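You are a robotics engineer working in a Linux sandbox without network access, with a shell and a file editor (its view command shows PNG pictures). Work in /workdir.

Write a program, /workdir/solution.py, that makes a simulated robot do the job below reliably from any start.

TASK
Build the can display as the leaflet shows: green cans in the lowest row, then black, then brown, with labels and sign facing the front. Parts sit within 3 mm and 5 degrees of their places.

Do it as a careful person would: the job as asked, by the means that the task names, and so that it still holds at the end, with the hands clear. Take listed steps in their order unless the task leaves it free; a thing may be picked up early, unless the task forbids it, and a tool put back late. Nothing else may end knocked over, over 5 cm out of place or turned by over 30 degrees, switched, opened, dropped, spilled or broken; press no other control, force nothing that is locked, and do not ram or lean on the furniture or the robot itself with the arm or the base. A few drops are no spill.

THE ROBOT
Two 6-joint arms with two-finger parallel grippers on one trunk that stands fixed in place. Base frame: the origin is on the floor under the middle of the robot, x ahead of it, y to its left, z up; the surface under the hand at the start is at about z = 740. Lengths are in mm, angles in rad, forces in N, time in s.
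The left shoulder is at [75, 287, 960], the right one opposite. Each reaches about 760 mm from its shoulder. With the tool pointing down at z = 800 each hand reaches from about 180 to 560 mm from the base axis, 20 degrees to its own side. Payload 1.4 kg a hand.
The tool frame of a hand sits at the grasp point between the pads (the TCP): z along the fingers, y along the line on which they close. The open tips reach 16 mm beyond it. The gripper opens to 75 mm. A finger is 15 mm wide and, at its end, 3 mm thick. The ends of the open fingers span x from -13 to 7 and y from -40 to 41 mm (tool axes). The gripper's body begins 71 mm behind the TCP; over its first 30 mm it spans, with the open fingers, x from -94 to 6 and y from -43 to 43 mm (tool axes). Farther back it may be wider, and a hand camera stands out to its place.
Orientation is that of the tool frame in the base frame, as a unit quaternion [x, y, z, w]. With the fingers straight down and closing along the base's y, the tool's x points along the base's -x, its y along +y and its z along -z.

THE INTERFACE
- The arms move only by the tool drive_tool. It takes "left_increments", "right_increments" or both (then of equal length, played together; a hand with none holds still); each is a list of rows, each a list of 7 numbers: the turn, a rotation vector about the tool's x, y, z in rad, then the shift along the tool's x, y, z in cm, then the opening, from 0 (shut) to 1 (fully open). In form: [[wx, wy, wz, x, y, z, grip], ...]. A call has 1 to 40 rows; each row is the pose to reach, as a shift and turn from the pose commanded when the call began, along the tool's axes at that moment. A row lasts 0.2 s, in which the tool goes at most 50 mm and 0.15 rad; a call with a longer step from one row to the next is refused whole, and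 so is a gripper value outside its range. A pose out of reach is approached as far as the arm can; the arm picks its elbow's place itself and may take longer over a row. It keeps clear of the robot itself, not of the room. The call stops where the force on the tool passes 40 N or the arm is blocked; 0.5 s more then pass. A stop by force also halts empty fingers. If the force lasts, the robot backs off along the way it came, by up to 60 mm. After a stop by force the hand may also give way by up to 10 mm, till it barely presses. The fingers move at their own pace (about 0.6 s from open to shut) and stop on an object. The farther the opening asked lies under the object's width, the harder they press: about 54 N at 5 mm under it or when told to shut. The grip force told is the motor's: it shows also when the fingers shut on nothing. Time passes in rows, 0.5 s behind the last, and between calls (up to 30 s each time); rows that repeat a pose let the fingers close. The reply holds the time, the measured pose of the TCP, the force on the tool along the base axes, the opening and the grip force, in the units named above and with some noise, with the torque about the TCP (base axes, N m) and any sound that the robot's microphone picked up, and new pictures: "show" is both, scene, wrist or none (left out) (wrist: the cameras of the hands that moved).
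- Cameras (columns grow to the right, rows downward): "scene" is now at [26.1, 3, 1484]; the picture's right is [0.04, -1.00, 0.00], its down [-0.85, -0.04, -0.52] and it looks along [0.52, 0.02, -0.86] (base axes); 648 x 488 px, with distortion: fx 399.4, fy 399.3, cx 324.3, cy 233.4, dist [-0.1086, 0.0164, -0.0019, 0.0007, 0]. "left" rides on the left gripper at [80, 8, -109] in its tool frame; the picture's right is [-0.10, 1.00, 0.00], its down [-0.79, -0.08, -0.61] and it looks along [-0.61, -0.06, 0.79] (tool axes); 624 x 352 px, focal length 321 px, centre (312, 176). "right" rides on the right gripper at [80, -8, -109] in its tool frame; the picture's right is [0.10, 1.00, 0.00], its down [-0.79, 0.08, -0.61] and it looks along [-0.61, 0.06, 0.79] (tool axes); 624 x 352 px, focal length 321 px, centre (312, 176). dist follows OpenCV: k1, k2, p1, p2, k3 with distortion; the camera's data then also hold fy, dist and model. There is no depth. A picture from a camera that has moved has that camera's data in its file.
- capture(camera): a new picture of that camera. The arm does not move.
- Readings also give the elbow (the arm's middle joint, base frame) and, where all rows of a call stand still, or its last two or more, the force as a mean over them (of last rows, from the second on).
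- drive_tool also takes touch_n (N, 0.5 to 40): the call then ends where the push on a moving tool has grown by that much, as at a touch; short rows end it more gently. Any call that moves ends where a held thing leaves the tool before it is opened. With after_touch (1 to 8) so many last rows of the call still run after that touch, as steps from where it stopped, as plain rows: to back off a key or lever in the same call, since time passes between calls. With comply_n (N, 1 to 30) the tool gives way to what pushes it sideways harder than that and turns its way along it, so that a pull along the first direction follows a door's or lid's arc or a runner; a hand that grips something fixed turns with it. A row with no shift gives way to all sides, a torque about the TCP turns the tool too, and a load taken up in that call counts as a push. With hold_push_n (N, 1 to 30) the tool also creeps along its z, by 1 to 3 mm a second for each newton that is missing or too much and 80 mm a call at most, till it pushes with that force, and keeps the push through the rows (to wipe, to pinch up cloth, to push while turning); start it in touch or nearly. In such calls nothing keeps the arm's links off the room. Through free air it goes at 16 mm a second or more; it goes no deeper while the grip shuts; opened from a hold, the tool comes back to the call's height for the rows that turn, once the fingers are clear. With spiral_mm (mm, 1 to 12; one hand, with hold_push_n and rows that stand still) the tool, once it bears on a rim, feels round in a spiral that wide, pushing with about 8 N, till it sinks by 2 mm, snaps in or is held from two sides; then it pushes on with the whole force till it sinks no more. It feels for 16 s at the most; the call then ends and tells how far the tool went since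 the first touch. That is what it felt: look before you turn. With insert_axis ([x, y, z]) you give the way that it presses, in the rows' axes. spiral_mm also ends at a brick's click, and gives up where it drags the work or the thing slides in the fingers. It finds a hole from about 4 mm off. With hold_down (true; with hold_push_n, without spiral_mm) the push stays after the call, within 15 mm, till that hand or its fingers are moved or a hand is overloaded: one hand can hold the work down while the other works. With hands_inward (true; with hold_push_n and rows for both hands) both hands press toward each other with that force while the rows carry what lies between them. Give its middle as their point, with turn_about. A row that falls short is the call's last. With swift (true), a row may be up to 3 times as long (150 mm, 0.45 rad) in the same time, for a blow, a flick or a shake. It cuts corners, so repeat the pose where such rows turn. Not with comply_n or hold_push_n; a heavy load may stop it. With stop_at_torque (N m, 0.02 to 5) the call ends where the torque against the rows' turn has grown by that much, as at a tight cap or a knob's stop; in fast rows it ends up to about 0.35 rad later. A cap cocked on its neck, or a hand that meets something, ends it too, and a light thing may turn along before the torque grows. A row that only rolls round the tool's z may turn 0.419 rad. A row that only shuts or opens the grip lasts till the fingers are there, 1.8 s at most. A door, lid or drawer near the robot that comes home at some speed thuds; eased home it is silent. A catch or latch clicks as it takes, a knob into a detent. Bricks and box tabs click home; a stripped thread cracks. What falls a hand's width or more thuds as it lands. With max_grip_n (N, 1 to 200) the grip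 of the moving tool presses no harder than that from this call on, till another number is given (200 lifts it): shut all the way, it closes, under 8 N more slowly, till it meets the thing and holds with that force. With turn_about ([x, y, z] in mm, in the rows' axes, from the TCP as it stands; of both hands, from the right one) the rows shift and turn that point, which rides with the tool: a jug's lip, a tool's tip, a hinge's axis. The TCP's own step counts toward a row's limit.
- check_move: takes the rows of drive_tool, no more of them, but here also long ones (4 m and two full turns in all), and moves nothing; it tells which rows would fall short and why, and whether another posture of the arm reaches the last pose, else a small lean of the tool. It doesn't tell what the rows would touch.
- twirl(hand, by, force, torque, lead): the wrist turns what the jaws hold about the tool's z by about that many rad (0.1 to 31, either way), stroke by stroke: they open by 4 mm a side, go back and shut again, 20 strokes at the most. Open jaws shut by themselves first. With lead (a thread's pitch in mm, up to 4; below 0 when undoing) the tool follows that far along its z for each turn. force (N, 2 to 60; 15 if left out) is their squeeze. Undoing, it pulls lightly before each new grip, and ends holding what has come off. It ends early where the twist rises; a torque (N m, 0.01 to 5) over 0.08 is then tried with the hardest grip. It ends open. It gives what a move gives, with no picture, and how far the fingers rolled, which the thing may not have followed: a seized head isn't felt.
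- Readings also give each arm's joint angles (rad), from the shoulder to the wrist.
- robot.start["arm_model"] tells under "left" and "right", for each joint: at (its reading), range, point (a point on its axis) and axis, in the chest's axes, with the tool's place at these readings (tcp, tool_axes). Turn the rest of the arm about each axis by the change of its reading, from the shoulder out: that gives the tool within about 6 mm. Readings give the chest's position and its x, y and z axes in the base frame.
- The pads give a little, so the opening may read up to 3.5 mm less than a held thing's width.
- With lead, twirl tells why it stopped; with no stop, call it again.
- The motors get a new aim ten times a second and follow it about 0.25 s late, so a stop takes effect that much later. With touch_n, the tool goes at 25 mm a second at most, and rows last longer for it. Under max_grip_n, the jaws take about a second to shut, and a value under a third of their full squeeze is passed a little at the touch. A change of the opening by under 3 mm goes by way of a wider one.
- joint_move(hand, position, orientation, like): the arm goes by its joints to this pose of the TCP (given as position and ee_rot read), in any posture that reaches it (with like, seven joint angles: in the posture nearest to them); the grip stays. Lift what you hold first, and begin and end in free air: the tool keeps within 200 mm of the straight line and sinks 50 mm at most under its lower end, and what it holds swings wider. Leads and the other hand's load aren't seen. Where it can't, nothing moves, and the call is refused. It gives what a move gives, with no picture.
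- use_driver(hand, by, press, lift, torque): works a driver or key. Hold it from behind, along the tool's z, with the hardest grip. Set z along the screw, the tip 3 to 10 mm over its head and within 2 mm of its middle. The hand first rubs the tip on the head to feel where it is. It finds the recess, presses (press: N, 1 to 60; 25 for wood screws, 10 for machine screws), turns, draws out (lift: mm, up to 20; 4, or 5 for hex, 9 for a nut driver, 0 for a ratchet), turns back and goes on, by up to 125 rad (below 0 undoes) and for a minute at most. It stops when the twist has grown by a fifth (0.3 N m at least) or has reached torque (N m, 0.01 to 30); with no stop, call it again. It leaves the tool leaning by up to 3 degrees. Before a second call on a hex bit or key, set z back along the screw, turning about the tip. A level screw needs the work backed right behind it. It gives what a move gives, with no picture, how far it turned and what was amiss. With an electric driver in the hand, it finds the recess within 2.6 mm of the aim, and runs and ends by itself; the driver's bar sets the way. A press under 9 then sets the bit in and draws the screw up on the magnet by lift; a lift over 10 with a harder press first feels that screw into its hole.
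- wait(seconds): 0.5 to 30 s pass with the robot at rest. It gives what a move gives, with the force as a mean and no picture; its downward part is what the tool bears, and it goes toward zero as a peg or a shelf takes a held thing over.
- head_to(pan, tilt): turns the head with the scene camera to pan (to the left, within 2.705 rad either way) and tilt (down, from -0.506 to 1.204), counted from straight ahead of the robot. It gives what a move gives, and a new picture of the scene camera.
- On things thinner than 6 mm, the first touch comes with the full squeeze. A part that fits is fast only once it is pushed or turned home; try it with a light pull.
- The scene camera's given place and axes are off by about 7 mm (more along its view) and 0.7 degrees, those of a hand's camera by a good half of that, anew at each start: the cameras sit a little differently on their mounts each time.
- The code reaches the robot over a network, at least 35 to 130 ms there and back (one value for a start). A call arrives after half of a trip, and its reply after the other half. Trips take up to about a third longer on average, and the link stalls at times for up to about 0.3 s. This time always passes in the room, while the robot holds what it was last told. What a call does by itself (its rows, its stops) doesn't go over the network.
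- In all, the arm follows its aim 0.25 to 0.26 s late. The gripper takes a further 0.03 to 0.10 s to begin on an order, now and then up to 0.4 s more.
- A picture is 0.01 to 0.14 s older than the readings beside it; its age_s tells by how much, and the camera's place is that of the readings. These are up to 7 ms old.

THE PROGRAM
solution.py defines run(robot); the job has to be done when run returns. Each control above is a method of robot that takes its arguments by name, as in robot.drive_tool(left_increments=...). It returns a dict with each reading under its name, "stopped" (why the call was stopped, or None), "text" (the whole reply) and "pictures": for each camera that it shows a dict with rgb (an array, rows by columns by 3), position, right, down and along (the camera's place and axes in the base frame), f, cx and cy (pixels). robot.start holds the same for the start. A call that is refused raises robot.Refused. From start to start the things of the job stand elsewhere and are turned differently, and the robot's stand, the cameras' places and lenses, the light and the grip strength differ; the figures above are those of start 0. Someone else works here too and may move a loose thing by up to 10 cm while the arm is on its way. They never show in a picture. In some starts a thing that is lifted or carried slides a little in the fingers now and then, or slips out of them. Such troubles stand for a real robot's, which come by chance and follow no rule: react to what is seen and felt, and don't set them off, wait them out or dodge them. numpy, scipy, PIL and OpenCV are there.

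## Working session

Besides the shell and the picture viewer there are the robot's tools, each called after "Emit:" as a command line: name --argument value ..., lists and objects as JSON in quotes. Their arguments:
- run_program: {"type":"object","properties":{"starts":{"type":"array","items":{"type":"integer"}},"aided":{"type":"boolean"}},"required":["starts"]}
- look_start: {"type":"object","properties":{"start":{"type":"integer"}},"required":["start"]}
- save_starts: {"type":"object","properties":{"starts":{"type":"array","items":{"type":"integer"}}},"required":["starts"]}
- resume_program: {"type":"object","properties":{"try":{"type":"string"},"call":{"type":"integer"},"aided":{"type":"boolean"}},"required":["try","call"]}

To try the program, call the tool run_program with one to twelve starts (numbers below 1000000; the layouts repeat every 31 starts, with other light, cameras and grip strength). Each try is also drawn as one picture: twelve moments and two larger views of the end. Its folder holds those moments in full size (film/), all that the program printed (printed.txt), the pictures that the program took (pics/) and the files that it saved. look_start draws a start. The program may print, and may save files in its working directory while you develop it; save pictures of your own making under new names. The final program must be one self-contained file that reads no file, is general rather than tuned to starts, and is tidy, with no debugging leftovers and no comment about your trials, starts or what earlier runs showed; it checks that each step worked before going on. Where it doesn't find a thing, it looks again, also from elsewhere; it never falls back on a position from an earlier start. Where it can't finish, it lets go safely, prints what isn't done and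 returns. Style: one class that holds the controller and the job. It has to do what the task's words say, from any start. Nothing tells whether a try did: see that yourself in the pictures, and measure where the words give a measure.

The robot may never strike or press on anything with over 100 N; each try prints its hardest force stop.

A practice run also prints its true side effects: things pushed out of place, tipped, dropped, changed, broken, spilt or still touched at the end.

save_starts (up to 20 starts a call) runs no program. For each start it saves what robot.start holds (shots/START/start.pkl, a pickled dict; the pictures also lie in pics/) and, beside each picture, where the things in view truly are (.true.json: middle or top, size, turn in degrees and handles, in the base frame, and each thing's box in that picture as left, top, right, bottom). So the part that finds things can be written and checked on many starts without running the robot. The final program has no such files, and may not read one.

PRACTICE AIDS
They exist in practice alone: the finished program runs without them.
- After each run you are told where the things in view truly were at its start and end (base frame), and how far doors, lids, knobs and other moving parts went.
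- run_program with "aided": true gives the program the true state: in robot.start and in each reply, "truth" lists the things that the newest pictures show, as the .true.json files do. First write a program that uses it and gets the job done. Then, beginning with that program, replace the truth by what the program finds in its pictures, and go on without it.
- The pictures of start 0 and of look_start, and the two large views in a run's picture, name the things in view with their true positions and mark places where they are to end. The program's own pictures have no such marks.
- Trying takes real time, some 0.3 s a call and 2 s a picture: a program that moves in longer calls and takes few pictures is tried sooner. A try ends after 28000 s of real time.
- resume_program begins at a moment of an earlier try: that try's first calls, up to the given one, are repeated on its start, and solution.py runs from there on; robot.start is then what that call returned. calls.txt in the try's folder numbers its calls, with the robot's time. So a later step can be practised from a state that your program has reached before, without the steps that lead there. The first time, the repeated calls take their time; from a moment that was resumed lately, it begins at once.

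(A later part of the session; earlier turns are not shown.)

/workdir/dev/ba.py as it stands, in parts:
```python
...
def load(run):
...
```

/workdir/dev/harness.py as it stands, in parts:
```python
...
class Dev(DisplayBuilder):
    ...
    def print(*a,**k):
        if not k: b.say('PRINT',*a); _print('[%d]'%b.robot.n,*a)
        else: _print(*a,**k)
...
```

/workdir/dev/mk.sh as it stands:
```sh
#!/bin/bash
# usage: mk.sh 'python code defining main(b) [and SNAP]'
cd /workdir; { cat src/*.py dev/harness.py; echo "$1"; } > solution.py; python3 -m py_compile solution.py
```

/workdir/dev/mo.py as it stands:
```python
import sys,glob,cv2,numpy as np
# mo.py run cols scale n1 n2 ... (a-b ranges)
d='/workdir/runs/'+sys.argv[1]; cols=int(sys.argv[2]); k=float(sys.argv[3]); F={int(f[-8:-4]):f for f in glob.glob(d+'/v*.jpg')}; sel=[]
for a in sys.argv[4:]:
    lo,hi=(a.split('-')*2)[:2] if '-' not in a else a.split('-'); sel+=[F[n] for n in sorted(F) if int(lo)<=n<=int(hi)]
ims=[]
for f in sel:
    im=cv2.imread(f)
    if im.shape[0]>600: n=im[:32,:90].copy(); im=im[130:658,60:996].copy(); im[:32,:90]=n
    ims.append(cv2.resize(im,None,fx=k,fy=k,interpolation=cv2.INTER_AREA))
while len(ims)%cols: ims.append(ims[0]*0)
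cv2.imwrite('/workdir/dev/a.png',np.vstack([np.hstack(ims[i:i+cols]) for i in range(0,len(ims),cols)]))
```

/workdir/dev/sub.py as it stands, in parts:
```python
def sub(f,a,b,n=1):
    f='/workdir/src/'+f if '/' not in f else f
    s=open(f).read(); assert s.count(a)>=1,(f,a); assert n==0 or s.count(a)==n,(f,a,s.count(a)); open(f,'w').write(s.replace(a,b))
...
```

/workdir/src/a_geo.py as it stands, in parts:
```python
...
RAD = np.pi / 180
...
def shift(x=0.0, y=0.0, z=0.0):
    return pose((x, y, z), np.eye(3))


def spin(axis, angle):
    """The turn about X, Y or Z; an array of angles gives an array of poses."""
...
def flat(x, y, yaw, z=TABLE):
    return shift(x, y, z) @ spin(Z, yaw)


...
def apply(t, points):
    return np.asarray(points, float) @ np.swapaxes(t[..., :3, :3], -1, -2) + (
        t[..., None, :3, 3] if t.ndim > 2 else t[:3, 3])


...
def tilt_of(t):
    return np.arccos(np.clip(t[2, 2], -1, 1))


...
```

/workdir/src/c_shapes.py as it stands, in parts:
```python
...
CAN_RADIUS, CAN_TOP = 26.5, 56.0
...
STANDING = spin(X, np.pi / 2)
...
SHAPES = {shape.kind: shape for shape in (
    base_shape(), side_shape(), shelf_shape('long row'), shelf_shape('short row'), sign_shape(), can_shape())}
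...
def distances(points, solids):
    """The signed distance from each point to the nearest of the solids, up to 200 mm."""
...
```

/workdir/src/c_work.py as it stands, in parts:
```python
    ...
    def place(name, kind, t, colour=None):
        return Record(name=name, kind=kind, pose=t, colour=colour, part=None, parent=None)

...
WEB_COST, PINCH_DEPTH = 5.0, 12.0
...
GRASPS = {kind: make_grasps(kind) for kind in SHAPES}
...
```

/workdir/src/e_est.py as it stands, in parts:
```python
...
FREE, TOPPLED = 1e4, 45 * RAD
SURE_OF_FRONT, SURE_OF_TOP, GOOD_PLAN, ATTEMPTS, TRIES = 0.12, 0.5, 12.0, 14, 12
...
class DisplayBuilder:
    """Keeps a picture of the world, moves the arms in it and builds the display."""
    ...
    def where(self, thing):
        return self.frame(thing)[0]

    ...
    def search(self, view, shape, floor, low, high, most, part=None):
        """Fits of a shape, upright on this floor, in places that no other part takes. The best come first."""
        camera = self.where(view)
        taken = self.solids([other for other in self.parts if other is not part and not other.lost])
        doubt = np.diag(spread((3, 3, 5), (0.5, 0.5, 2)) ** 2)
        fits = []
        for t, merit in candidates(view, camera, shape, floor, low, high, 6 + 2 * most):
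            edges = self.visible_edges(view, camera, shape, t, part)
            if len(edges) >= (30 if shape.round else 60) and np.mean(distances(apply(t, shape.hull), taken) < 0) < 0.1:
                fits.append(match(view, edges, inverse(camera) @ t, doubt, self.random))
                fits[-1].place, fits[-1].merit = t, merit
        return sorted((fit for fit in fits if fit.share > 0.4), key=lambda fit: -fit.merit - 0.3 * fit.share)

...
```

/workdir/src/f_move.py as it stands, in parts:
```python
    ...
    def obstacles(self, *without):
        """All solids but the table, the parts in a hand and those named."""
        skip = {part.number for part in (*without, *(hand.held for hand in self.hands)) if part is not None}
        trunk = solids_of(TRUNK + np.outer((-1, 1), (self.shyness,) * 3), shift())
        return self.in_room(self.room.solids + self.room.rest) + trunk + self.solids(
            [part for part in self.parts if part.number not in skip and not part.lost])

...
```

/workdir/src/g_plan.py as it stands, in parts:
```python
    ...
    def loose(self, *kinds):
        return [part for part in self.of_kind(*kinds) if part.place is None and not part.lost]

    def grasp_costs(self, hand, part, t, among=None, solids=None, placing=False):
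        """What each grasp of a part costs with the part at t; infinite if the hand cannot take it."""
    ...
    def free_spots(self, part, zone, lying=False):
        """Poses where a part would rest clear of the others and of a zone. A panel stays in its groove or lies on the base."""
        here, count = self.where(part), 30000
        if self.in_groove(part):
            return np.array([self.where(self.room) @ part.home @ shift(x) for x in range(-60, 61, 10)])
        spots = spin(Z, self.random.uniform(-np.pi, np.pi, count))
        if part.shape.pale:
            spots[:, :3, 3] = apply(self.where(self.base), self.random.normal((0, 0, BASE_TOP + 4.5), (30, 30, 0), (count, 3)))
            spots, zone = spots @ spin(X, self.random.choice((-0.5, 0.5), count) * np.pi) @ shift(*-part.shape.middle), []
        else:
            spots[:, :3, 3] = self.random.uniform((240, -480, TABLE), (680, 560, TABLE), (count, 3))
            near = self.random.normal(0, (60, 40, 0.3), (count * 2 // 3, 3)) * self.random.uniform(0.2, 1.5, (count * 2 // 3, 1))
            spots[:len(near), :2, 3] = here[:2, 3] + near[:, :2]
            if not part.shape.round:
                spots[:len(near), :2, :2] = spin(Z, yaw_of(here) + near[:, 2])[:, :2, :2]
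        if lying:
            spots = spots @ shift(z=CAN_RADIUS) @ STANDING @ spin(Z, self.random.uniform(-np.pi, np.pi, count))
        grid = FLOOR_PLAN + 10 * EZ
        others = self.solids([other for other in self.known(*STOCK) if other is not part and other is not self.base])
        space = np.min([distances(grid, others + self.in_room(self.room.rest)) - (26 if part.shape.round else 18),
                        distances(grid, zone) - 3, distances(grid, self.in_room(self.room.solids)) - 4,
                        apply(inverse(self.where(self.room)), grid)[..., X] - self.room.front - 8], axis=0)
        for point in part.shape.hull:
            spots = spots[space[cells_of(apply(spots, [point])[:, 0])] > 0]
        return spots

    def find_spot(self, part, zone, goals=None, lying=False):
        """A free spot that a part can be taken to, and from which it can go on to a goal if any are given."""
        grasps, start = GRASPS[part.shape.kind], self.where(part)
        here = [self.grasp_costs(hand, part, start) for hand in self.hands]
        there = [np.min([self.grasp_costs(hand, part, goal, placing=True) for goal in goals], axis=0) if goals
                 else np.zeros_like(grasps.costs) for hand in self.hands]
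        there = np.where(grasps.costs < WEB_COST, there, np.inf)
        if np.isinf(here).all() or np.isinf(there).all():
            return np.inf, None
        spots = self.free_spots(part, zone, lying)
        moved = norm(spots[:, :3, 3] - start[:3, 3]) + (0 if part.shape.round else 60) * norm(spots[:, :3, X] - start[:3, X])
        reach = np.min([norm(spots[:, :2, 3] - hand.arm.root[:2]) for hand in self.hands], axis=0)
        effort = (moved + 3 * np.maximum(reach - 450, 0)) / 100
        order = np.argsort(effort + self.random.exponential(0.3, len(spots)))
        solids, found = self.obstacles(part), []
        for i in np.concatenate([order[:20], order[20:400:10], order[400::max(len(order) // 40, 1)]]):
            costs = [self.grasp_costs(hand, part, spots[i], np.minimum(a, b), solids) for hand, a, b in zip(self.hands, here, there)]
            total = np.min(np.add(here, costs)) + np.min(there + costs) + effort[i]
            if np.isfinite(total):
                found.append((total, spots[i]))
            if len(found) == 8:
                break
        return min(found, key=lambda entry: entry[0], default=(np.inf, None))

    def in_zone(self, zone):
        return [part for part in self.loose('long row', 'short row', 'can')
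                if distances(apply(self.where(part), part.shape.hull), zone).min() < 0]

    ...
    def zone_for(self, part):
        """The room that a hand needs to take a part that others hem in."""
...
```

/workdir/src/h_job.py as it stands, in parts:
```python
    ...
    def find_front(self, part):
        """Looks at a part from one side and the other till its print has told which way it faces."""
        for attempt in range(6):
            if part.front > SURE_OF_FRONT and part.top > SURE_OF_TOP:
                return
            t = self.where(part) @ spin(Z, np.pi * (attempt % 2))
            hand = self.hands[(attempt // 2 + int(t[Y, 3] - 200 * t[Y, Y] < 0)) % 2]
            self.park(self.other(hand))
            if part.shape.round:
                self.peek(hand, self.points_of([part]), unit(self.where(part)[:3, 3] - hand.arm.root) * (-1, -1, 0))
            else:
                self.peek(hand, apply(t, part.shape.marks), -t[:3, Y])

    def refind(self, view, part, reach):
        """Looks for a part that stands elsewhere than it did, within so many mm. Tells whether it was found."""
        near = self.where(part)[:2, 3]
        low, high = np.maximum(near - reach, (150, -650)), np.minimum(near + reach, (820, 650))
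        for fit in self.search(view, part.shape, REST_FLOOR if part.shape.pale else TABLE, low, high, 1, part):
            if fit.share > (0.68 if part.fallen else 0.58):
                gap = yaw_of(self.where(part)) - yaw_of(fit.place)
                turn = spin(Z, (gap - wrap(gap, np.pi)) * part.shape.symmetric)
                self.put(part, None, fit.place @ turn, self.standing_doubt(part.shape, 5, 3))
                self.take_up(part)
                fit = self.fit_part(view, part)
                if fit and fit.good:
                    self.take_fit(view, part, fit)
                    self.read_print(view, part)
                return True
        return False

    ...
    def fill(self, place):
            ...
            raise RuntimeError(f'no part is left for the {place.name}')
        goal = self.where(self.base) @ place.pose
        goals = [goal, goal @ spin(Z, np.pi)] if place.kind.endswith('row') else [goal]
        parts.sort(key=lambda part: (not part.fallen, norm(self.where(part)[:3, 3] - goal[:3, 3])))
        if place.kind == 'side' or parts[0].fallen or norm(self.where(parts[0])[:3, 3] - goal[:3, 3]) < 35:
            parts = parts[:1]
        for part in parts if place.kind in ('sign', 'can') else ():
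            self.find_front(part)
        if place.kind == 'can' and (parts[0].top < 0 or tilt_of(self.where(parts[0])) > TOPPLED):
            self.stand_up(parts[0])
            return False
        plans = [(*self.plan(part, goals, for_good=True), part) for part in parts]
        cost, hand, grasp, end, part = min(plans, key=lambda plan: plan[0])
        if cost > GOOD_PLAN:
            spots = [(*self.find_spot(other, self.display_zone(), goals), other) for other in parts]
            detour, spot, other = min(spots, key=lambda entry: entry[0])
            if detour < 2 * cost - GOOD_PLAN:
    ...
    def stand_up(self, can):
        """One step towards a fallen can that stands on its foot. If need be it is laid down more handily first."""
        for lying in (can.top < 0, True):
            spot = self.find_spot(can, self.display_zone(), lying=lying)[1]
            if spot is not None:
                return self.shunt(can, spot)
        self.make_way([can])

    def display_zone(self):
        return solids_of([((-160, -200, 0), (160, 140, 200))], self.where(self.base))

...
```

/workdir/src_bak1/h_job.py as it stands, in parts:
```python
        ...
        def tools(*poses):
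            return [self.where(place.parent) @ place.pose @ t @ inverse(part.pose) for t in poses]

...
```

View /workdir/dev/a.png

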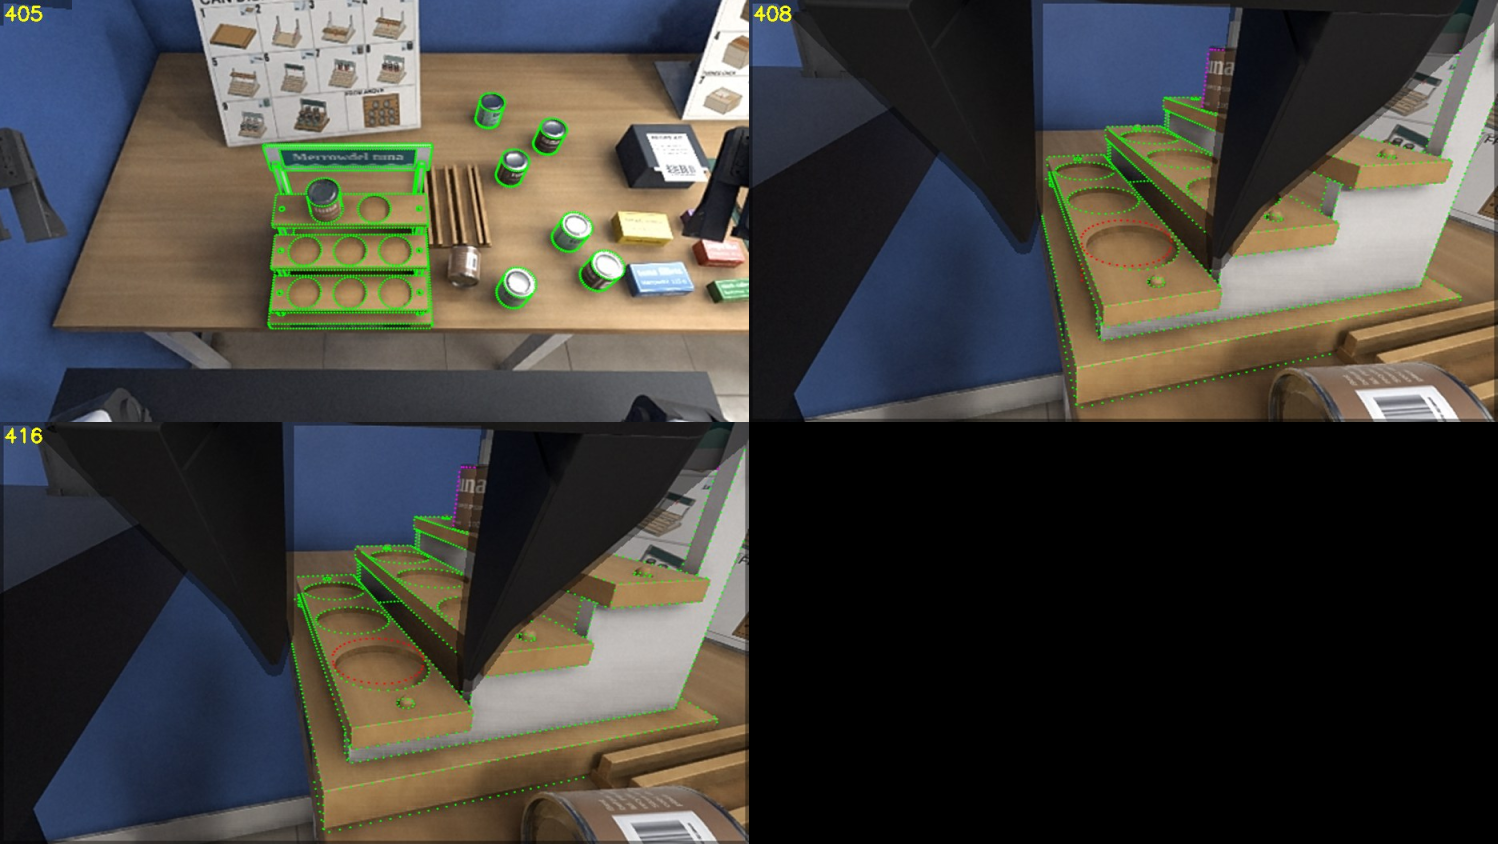

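```bash
cd /workdir; cat > dev/why.py <<'E'
exec(open('/workdir/dev/h.py').read())
def load_snap(run,n):
    b=DisplayBuilder.__new__(DisplayBuilder); vars(b).update(pickle.load(open('/workdir/runs/%s/snap_%d.pkl'%(run,n),'rb')))
    for q in b.parts: q.shape=SHAPES[q.shape.kind]
    return b
if __name__=='__main__':
  for run,n in (('037_start9',492),('037_start7',488),('037_start1',390)):
    b=load_snap(run,n); p,=[q for q in b.parts if q.fallen and q.shape.round]; t=b.where(p); G=GRASPS['can']
    print(run,apply(t,p.shape.middle),t[:3,Z],'top',p.top,'base',b.where(b.base)[:3,3],'front',b.room.front)
    print([np.round(b.where(q)[:2,3]) for q in b.loose('can')])
    for h in b.hands:
        a=b.grasp_costs(h,p,t); f=b.grasp_costs(h,p,t,solids=[]); g=b.grasp_costs(h,p,t,solids=b.obstacles(*b.loose('can')))
        print(h.name,'ok',np.isfinite(a).sum(),'no solids',np.isfinite(f).sum(),'no cans',np.isfinite(g).sum(), sorted(set(np.round(180-np.array([tilt_of(x) for x in G.tools[np.isfinite(a)]])/RAD))))
    for lying in (False,True):
        t0=time.time(); r=b.find_spot(p,b.display_zone(),lying=lying); print(lying,r[0],len(b.free_spots(p,b.display_zone(),lying)),time.time()-t0)
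    z=b.zone_for(p); print('zone',z and [q.number for q in b.in_zone(z)],p.number)
E
OMP_NUM_THREADS=1 python3 dev/why.py; python3 dev/mo.py 037_start7 2 0.8 476 487; cp dev/a.png dev/b.png;  python3 dev/mo.py 037_start9 2 0.8 459 465; python3 -c "
import cv2,numpy as np
cv2.imwrite('dev/a.png',np.vstack([cv2.imread('dev/b.png'),cv2.imread('dev/a.png')]))"
```

```text
037_start9 [293.62 -95.09 768.05] [-0.  0.  1.] top -4.967134738223912 base [366.28  74.54 739.96] front 248.0
[array([ 346., -346.]), array([294., -95.]), array([ 306., -246.]), array([ 711., -322.]), array([ 434., -337.]), array([ 600., -254.]), array([ 518., -254.])]
left ok 55 no solids 263 no cans 55 [np.float64(0.0), np.float64(10.0), np.float64(20.0), np.float64(30.0)]
right ok 65 no solids 268 no cans 83 [np.float64(0.0), np.float64(10.0), np.float64(20.0), np.float64(30.0), np.float64(40.0), np.float64(50.0)]
False 4.681655849039256 4093 2.5725181102752686
True inf 3280 3.2250258922576904
zone [8] 8
037_start7 [ 332.77 -351.99  767.98] [ 0.03 -0.99  0.12] top 0.7339420800795652 base [367.01  -1.16 739.61] front 193.0
[array([ 206., -479.]), array([ 332., -324.]), array([ 229., -371.]), array([ 327., -468.]), array([ 565., -423.]), array([ 432., -354.]), array([ 551., -317.])]
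left ok 0 no solids 0 no cans 0 []
right ok 17 no solids 32 no cans 25 [np.float64(60.0), np.float64(70.0), np.float64(90.0), np.float64(115.0)]
False inf 3993 9.681073188781738
True inf 3068 3.0934033393859863
zone [8] 8
037_start1 [ 497.45 -277.32  786.2 ] [ 0.1   0.99 -0.02] top 0.6996049124044202 base [382.72   0.12 739.78] front 205.5
[array([ 284., -469.]), array([ 390., -437.]), array([ 486., -353.]), array([ 346., -256.]), array([ 558., -447.]), array([ 495., -305.]), array([ 611., -349.])]
left ok 0 no solids 0 no cans 0 []
right ok 9 no solids 12 no cans 11 [np.float64(70.0), np.float64(90.0), np.float64(115.0)]
False inf 3753 9.08020567893982
True inf 3146 2.7483294010162354
zone [13] 13
```

View /workdir/dev/a.png

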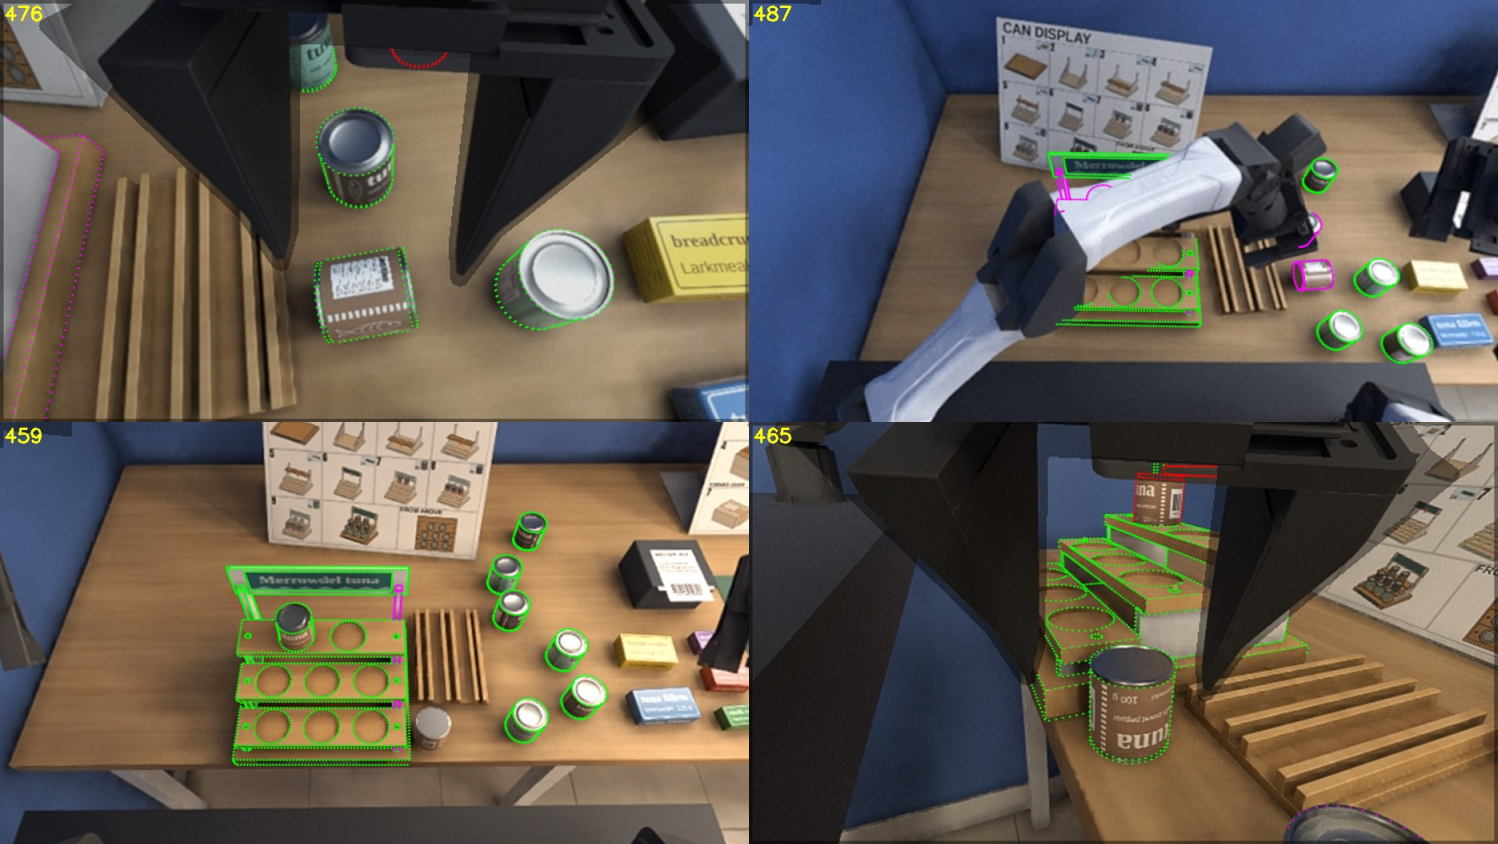

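```bash
cd /workdir; cp -r src src_bak5; cat > /tmp/e.py <<'E'
exec(open('/workdir/dev/sub.py').read())
sub('src/e_est.py',"np.mean(distances(apply(t, shape.hull), taken) < 0) < 0.1","np.mean(distances(apply(t, shape.hull), taken) < 1) < 0.1")
sub('src/g_plan.py',"spots = spots @ shift(z=CAN_RADIUS) @ STANDING @ spin(Z, self.random.uniform(-np.pi, np.pi, count))","spots = spots @ shift(z=CAN_RADIUS) @ STANDING")
sub('src/g_plan.py',"""        spots = self.free_spots(part, zone, lying)
""","""        spots = self.free_spots(part, zone, lying)
        if lying:
            fingers = self.random.choice(grasps.tools[np.isfinite(here).any(axis=0), :3, Z], len(spots))
            spots = spots @ spin(Z, np.arctan2(-fingers[:, X], -fingers[:, Y]))
""")
sub('src/h_job.py',"for lying in (can.top < 0, True):","for lying in (can.top < 0, can.top >= 0):")
sub('src/h_job.py',"if part.front > SURE_OF_FRONT and part.top > SURE_OF_TOP:","if abs(part.top) > SURE_OF_TOP and (part.front > SURE_OF_FRONT or self.overturned(part)):")
sub('src/h_job.py',"if place.kind == 'can' and (parts[0].top < 0 or tilt_of(self.where(parts[0])) > TOPPLED):","if place.kind == 'can' and self.overturned(parts[0]):")
sub('src/h_job.py',"""    def refind(self""","""    def overturned(self, part):
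        return part.top < 0 or tilt_of(self.where(part)) > TOPPLED

    def refind(self""")
E
cat dev/sub.py; python3 /tmp/e.py; OMP_NUM_THREADS=1 python3 dev/why.py; grep -c "left the tool" runs/0[23]*/log.txt | grep -v ':0'; for f in runs/028* runs/031* runs/037*; do echo $f $(grep -c "  shut" $f/log.txt) $(grep -B4 "TEXT.*left the tool" $f/log.txt | grep -E "insert|shunt|TEXT" | cut -c1-60); done
```

```text
def sub(f,a,b,n=1):
    f='/workdir/src/'+f if '/' not in f else f
    s=open(f).read(); assert s.count(a)>=1,(f,a); assert n==0 or s.count(a)==n,(f,a,s.count(a)); open(f,'w').write(s.replace(a,b))
def cut(f,a,b,new):
    f='/workdir/src/'+f if '/' not in f else f
    s=open(f).read(); i=s.index(a); j=s.index(b,i+1) if b else len(s); open(f,'w').write(s[:i]+new+s[j:])
037_start9 [293.62 -95.09 768.05] [-0.  0.  1.] top -4.967134738223912 base [366.28  74.54 739.96] front 248.0
[array([ 346., -346.]), array([294., -95.]), array([ 306., -246.]), array([ 711., -322.]), array([ 434., -337.]), array([ 600., -254.]), array([ 518., -254.])]
left ok 55 no solids 263 no cans 55 [np.float64(0.0), np.float64(10.0), np.float64(20.0), np.float64(30.0)]
right ok 65 no solids 268 no cans 83 [np.float64(0.0), np.float64(10.0), np.float64(20.0), np.float64(30.0), np.float64(40.0), np.float64(50.0)]
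False 4.681655849039256 4093 2.351315498352051
True inf 3365 3.3251755237579346
zone [8] 8
037_start7 [ 332.77 -351.99  767.98] [ 0.03 -0.99  0.12] top 0.7339420800795652 base [367.01  -1.16 739.61] front 193.0
[array([ 206., -479.]), array([ 332., -324.]), array([ 229., -371.]), array([ 327., -468.]), array([ 565., -423.]), array([ 432., -354.]), array([ 551., -317.])]
left ok 0 no solids 0 no cans 0 []
right ok 17 no solids 32 no cans 25 [np.float64(60.0), np.float64(70.0), np.float64(90.0), np.float64(115.0)]
False inf 3993 9.566986799240112
True inf 3249 2.3542091846466064
zone [8] 8
037_start1 [ 497.45 -277.32  786.2 ] [ 0.1   0.99 -0.02] top 0.6996049124044202 base [382.72   0.12 739.78] front 205.5
[array([ 284., -469.]), array([ 390., -437.]), array([ 486., -353.]), array([ 346., -256.]), array([ 558., -447.]), array([ 495., -305.]), array([ 611., -349.])]
left ok 0 no solids 0 no cans 0 []
right ok 9 no solids 12 no cans 11 [np.float64(70.0), np.float64(90.0), np.float64(115.0)]
False inf 3753 8.754711151123047
True 29.038795185181392 3231 3.1323297023773193
zone [13] 13
runs/027_start6/log.txt:2
runs/028_start2/log.txt:2
runs/031_start6/log.txt:2
runs/035_start12/log.txt:2
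runs/035_start25/log.txt:2
runs/036_start25/log.txt:4
runs/037_start1/log.txt:2
runs/028_start12 16
runs/028_start14 18
runs/028_start2 2 [43 97s] shunt long2 [440.8 313.4] 114 [49 113s] TEXT stopped in row 9 (left hand): the held thing
runs/028_start5 22
runs/031_start18 4
runs/031_start2 21
runs/031_start24 17
runs/031_start6 19 [452 846s] insert green can 1 of the lowest row [453 850s] TEXT stopped in row 10 (right hand): the held thi
runs/037_start1 14 [408 954s] shunt can13 [295.1 206.3] 46 tilt 0 [415 983s] TEXT stopped in row 9 (left hand): the held thing
runs/037_start4 13
runs/037_start7 11
runs/037_start9 17
```

```bash
cd /workdir; cat > dev/why2.py <<'E'
__name__='x'; exec(open('/workdir/dev/why.py').read())
for run,n in (('037_start9',492),('037_start7',488)):
    b=load_snap(run,n); p,=[q for q in b.parts if q.fallen and q.shape.round]; t=b.where(p); G=GRASPS['can']; tau=np.round(180-np.array([tilt_of(x) for x in G.tools])/RAD)
    here=[b.grasp_costs(h,p,t) for h in b.hands]; S=b.free_spots(p,b.display_zone(),True)[:600]; sol=b.obstacles(p)
    f=b.random.choice(G.tools[np.isfinite(here).any(axis=0),:3,Z],len(S)); S=S@spin(Z,np.arctan2(-f[:,X],-f[:,Y])); c=np.zeros(3,int); t0=time.time()
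    for s in S:
        C=np.array([b.grasp_costs(h,p,s,None,sol) for h in b.hands]); a=np.isfinite(C+here).any(); d=np.isfinite(C[:,G.costs<WEB_COST]).any(); c+=(a,d,a and d)
        if a and d and c[2]<8: print(s[:2,3],'top dir %.0f'%(np.arctan2(s[1,Z],s[0,Z])/RAD),'%.1f %.1f'%(np.min(C+here),C[:,G.costs<WEB_COST].min()))
    print(run,c,len(S),time.time()-t0)
b=load_snap(run,n); print(b.right.arm.limits)
for xy in ((300,-250),(400,-300),(480,-300),(550,-300)):
  for yaw in range(0,360,30):
    s=flat(*xy,yaw*RAD)@shift(z=CAN_RADIUS)@STANDING; C=b.grasp_costs(b.right,p,s,None,[]); U=b.grasp_costs(b.right,p,flat(*xy,0),None,[])
    sg=np.array([np.sign(x[Z,X])*(1) for x in G.tools]); ok=np.isfinite(C)&(tau<=60)
    print(xy,'top dir %.0f'%(np.arctan2(s[1,Z],s[0,Z])/RAD),sorted(set((-sg*tau)[ok].astype(int).tolist())),end=' | ')
  print('\n  standing',{int(k):int(np.isfinite(U[(-sg*tau)==k]).sum()) for k in sorted(set((-sg*tau).tolist())) if abs(k)<=70})
E
OMP_NUM_THREADS=1 python3 dev/why2.py | sed 's/([0-9]*, -[0-9]*) top dir//g'
```

```text
037_start9 [ 0 78  0] 600 40.371012449264526
037_start7 [599   0   0] 600 32.04483079910278
[[-2.58  3.02]
 [-1.54  2.06]
 [ 0.36  3.05]
 [-1.54  1.54]
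 [ 0.03  3.11]
 [-2.06  2.06]]
 -90 [-60, -50, 50] |  -60 [50] |  -30 [50] |  -0 [] |  30 [] |  60 [50] |  90 [50] |  120 [-60, -50, 50] |  150 [-60, -50, -40, 50] |  180 [-60] |  -150 [-60] |  -120 [-60, -50, -40, 50] | 
  standing {-70: 0, -60: 0, -50: 12, -40: 17, 0: 48, 10: 48, 20: 44, 30: 40, 40: 36, 50: 21, 70: 0}
 -90 [-60, -50, 50] |  -60 [] |  -30 [] |  -0 [] |  30 [] |  60 [] |  90 [-60, 50] |  120 [-60, -50, -40, 50] |  150 [-60, -50, -40] |  180 [-60, -50, -40] |  -150 [-60, -50, -40] |  -120 [-60, -50, -40, 50] | 
  standing {-70: 0, -60: 0, -50: 8, -40: 8, 0: 48, 10: 46, 20: 44, 30: 40, 40: 38, 50: 34, 70: 0}
 -90 [-60, -50, 50] |  -60 [] |  -30 [] |  -0 [] |  30 [] |  60 [] |  90 [-60, -50, 50] |  120 [-60, -50, -40, 50] |  150 [-60, -50, -40] |  180 [-60, -50, -40] |  -150 [-60, -50, -40] |  -120 [-60, -50, -40, 50] | 
  standing {-70: 0, -60: 0, -50: 6, -40: 6, 0: 48, 10: 46, 20: 44, 30: 42, 40: 40, 50: 36, 70: 0}
 -90 [-60, 50] |  -60 [] |  -30 [] |  -0 [] |  30 [] |  60 [] |  90 [-60, 50] |  120 [-60, -50, -40, 50] |  150 [-60, -50, -40] |  180 [-60, -50, -40] |  -150 [-60, -50, -40] |  -120 [-60, -50, -40, 50] | 
  standing {-70: 0, -60: 0, -50: 4, -40: 4, 0: 26, 10: 46, 20: 42, 30: 38, 40: 37, 50: 34, 70: 0}
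```

```bash
cd /workdir; cat > /tmp/e.py <<'E'
exec(open('/workdir/dev/sub.py').read())
sub('src/g_plan.py',"""        there = np.where(grasps.costs < WEB_COST, there, np.inf)
""","""        slanting = np.abs(grasps.tools[:, Z, Z] + 0.7) < 0.1
        there = np.where(slanting if lying or part.top < 0 else grasps.costs < WEB_COST, there, np.inf)
""")
sub('src/g_plan.py',"order[400::max(len(order) // 40, 1)]","order[400::max(len(order) // (300 if part.fallen else 40), 1)]")
E
python3 /tmp/e.py; OMP_NUM_THREADS=1 python3 dev/why.py | grep -E "^(037|True|False)"; (OMP_NUM_THREADS=1 timeout 500 python3 dev/fk2.py can 1 7 9 1 > /tmp/f1.txt 2>&1 & OMP_NUM_THREADS=1 timeout 500 python3 dev/fk2.py up 2 4 9 12 > /tmp/f2.txt 2>&1; wait); cut -c1-260 /tmp/f1.txt /tmp/f2.txt
```

```text
037_start9 [293.62 -95.09 768.05] [-0.  0.  1.] top -4.967134738223912 base [366.28  74.54 739.96] front 248.0
False 6.531442903583564 4110 1.4733667373657227
True inf 3273 4.787074565887451
037_start7 [ 332.77 -351.99  767.98] [ 0.03 -0.99  0.12] top 0.7339420800795652 base [367.01  -1.16 739.61] front 193.0
False inf 4079 25.061846017837524
True 29.34915012069286 3179 1.4257733821868896
037_start1 [ 497.45 -277.32  786.2 ] [ 0.1   0.99 -0.02] top 0.6996049124044202 base [382.72   0.12 739.78] front 205.5
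False inf 3782 24.717738151550293
True 33.40352399333165 3181 0.7188098430633545
7 10 [ 338. -391.  766.] up [-0.2  1. ] face 1 OK 23s [shunt(344,-419)>(418,-445) R:ca8/50$18] R:ca8/20$5
7 10 [ 344. -341.  766.] up [ 0.5 -0.9] face 1 OK 32s [shunt(330,-316)>(367,-336) R:ca8/90$23] [shunt(367,-336)>(368,-349) R:ca8/40$19] R:ca8/20$4
7 10 [ 302. -351.  766.] up [ 0.2 -1. ] face 1 OK 33s [shunt(296,-323)>(391,-375) R:ca8/90$23] [shunt(391,-375)>(395,-375) R:ca8/40$19] R:ca8/20$4
7 10 [ 277. -456.  766.] up [-0.4 -0.9] face -1 OK 44s [shunt(334,-461)>(359,-459) R:ca5/0$2] [shunt(289,-431)>(295,-438) R:ca8/90$26] [shunt(296,-438)>(431,-418) R:ca8/40$23] R:ca8/20$4
7 10 [ 329. -359.  766.] up [0.7 0.7] face -1 OK 63s [shunt(310,-380)>(321,-387) R:ca8/70$19] [shunt(321,-387)>(483,-440) R:ca8/50$19] R:ca8/20$4
9 13 [ 574. -153.  766.] up [ 1.  -0.2] face 1 OK 28s [shunt(546,-146)>(461,-228) R:ca6/90$27] [shunt(461,-228)>(465,-245) R:ca6/50$10] R:ca6/0$5
9 13 [285. -94. 766.] up [-0.8 -0.6] face 1 OK 39s [shunt(307,-76)>(297,-83) R:ca6/90$23] [shunt(297,-83)>(293,-103) R:ca6/50$7] L:ca6/0$4
9 13 [ 530. -232.  766.] up [0.5 0.9] face -1 OK 34s [shunt(517,-257)>(509,-255) R:ca6/90$22] [shunt(509,-255)>(503,-249) R:ca6/40$18] R:ca6/20$4
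9 13 [ 570. -258.  766.] up [ 0.1 -1. ] face 1 OK 25s [shunt(566,-231)>(509,-255) R:ca6/70$18] [shunt(509,-255)>(504,-250) R:ca6/40$18] R:ca6/20$3
9 13 [ 581. -198.  766.] up [ 0.9 -0.4] face 1 OK 27s [shunt(556,-186)>(479,-224) R:ca6/90$23] [shunt(479,-224)>(482,-248) R:ca6/50$10] R:ca6/0$4
1 8 [ 264. -181.  766.] up [-0.3 -1. ] face 1 OK 12s [shunt(272,-155)>(259,-194) R:ca9/50$10] R:ca9/10$9
1 8 [ 318. -193.  766.] up [0.9 0.4] face 1 OK 36s [shunt(293,-204)>(264,-209) R:ca9/90$23] [shunt(265,-209)>(260,-201) R:ca9/50$8] R:ca9/20$4
1 8 [ 377. -199.  766.] up [-0.7 -0.7] face 1 OK 27s [shunt(397,-180)>(261,-347) R:ca9/60$17] [shunt(261,-347)>(266,-341) R:ca9/50$9] R:ca9/30$4
4 8 [ 367. -107.  768.] up [ 0. -0.] face 1 OK 50s [shunt(367,-107)>(435,289) L:ca9/50$7] [shunt(407,337)>(406,335) L:ca9/90$22] [shunt(406,335)>(404,324) L:ca9/50$17] L:ca9/20$3
4 8 [398. 263. 768.] up [ 0. -0.] face 1 OK 38s [shunt(398,263)>(396,261) L:ca9/50$6] [shunt(386,316)>(385,316) L:ca9/90$22] [shunt(385,316)>(387,320) L:ca9/50$18] L:ca9/20$3
4 8 [296. 264. 768.] up [ 0. -0.] face -1 OK 40s [shunt(296,264)>(300,270) L:ca9/50$6] [shunt(296,326)>(285,324) L:ca9/90$22] [shunt(285,324)>(297,330) L:ca9/50$7] L:ca9/20$4
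4 8 [ 488. -243.  768.] up [ 0. -0.] face 1 OK 57s [shunt(488,-243)>(485,-287) R:ca9/50$12] [shunt(449,-244)>(450,-248) R:ca9/90$22] [shunt(451,-248)>(429,-263) R:ca9/40$19] R:ca9/30$5
4 8 [ 380. -126.  768.] up [ 0. -0.] face -1 OK 46s [shunt(380,-126)>(322,276) L:ca9/50$6] [shunt(344,328)>(343,326) L:ca9/70$18] [shunt(343,326)>(341,326) L:ca9/50$6] L:ca9/20$3
9 8 [523.  -1. 768.] up [ 0. -0.] face 1 OK 47s [shunt(523,-1)>(441,281) L:ca9/50$9] [shunt(433,336)>(436,338) L:ca9/90$21] [shunt(437,338)>(432,337) L:ca9/40$17] L:ca9/20$4
```

```bash
cd /workdir; bash dev/mk.sh "LIMIT=60
def main(b): b.build()"; tail -3 solution.py; df -h /workdir | tail -1
```

```text
    r.drive_tool=g
LIMIT=60
def main(b): b.build()
/dev/vda        252G   17G   65G  21% /
```

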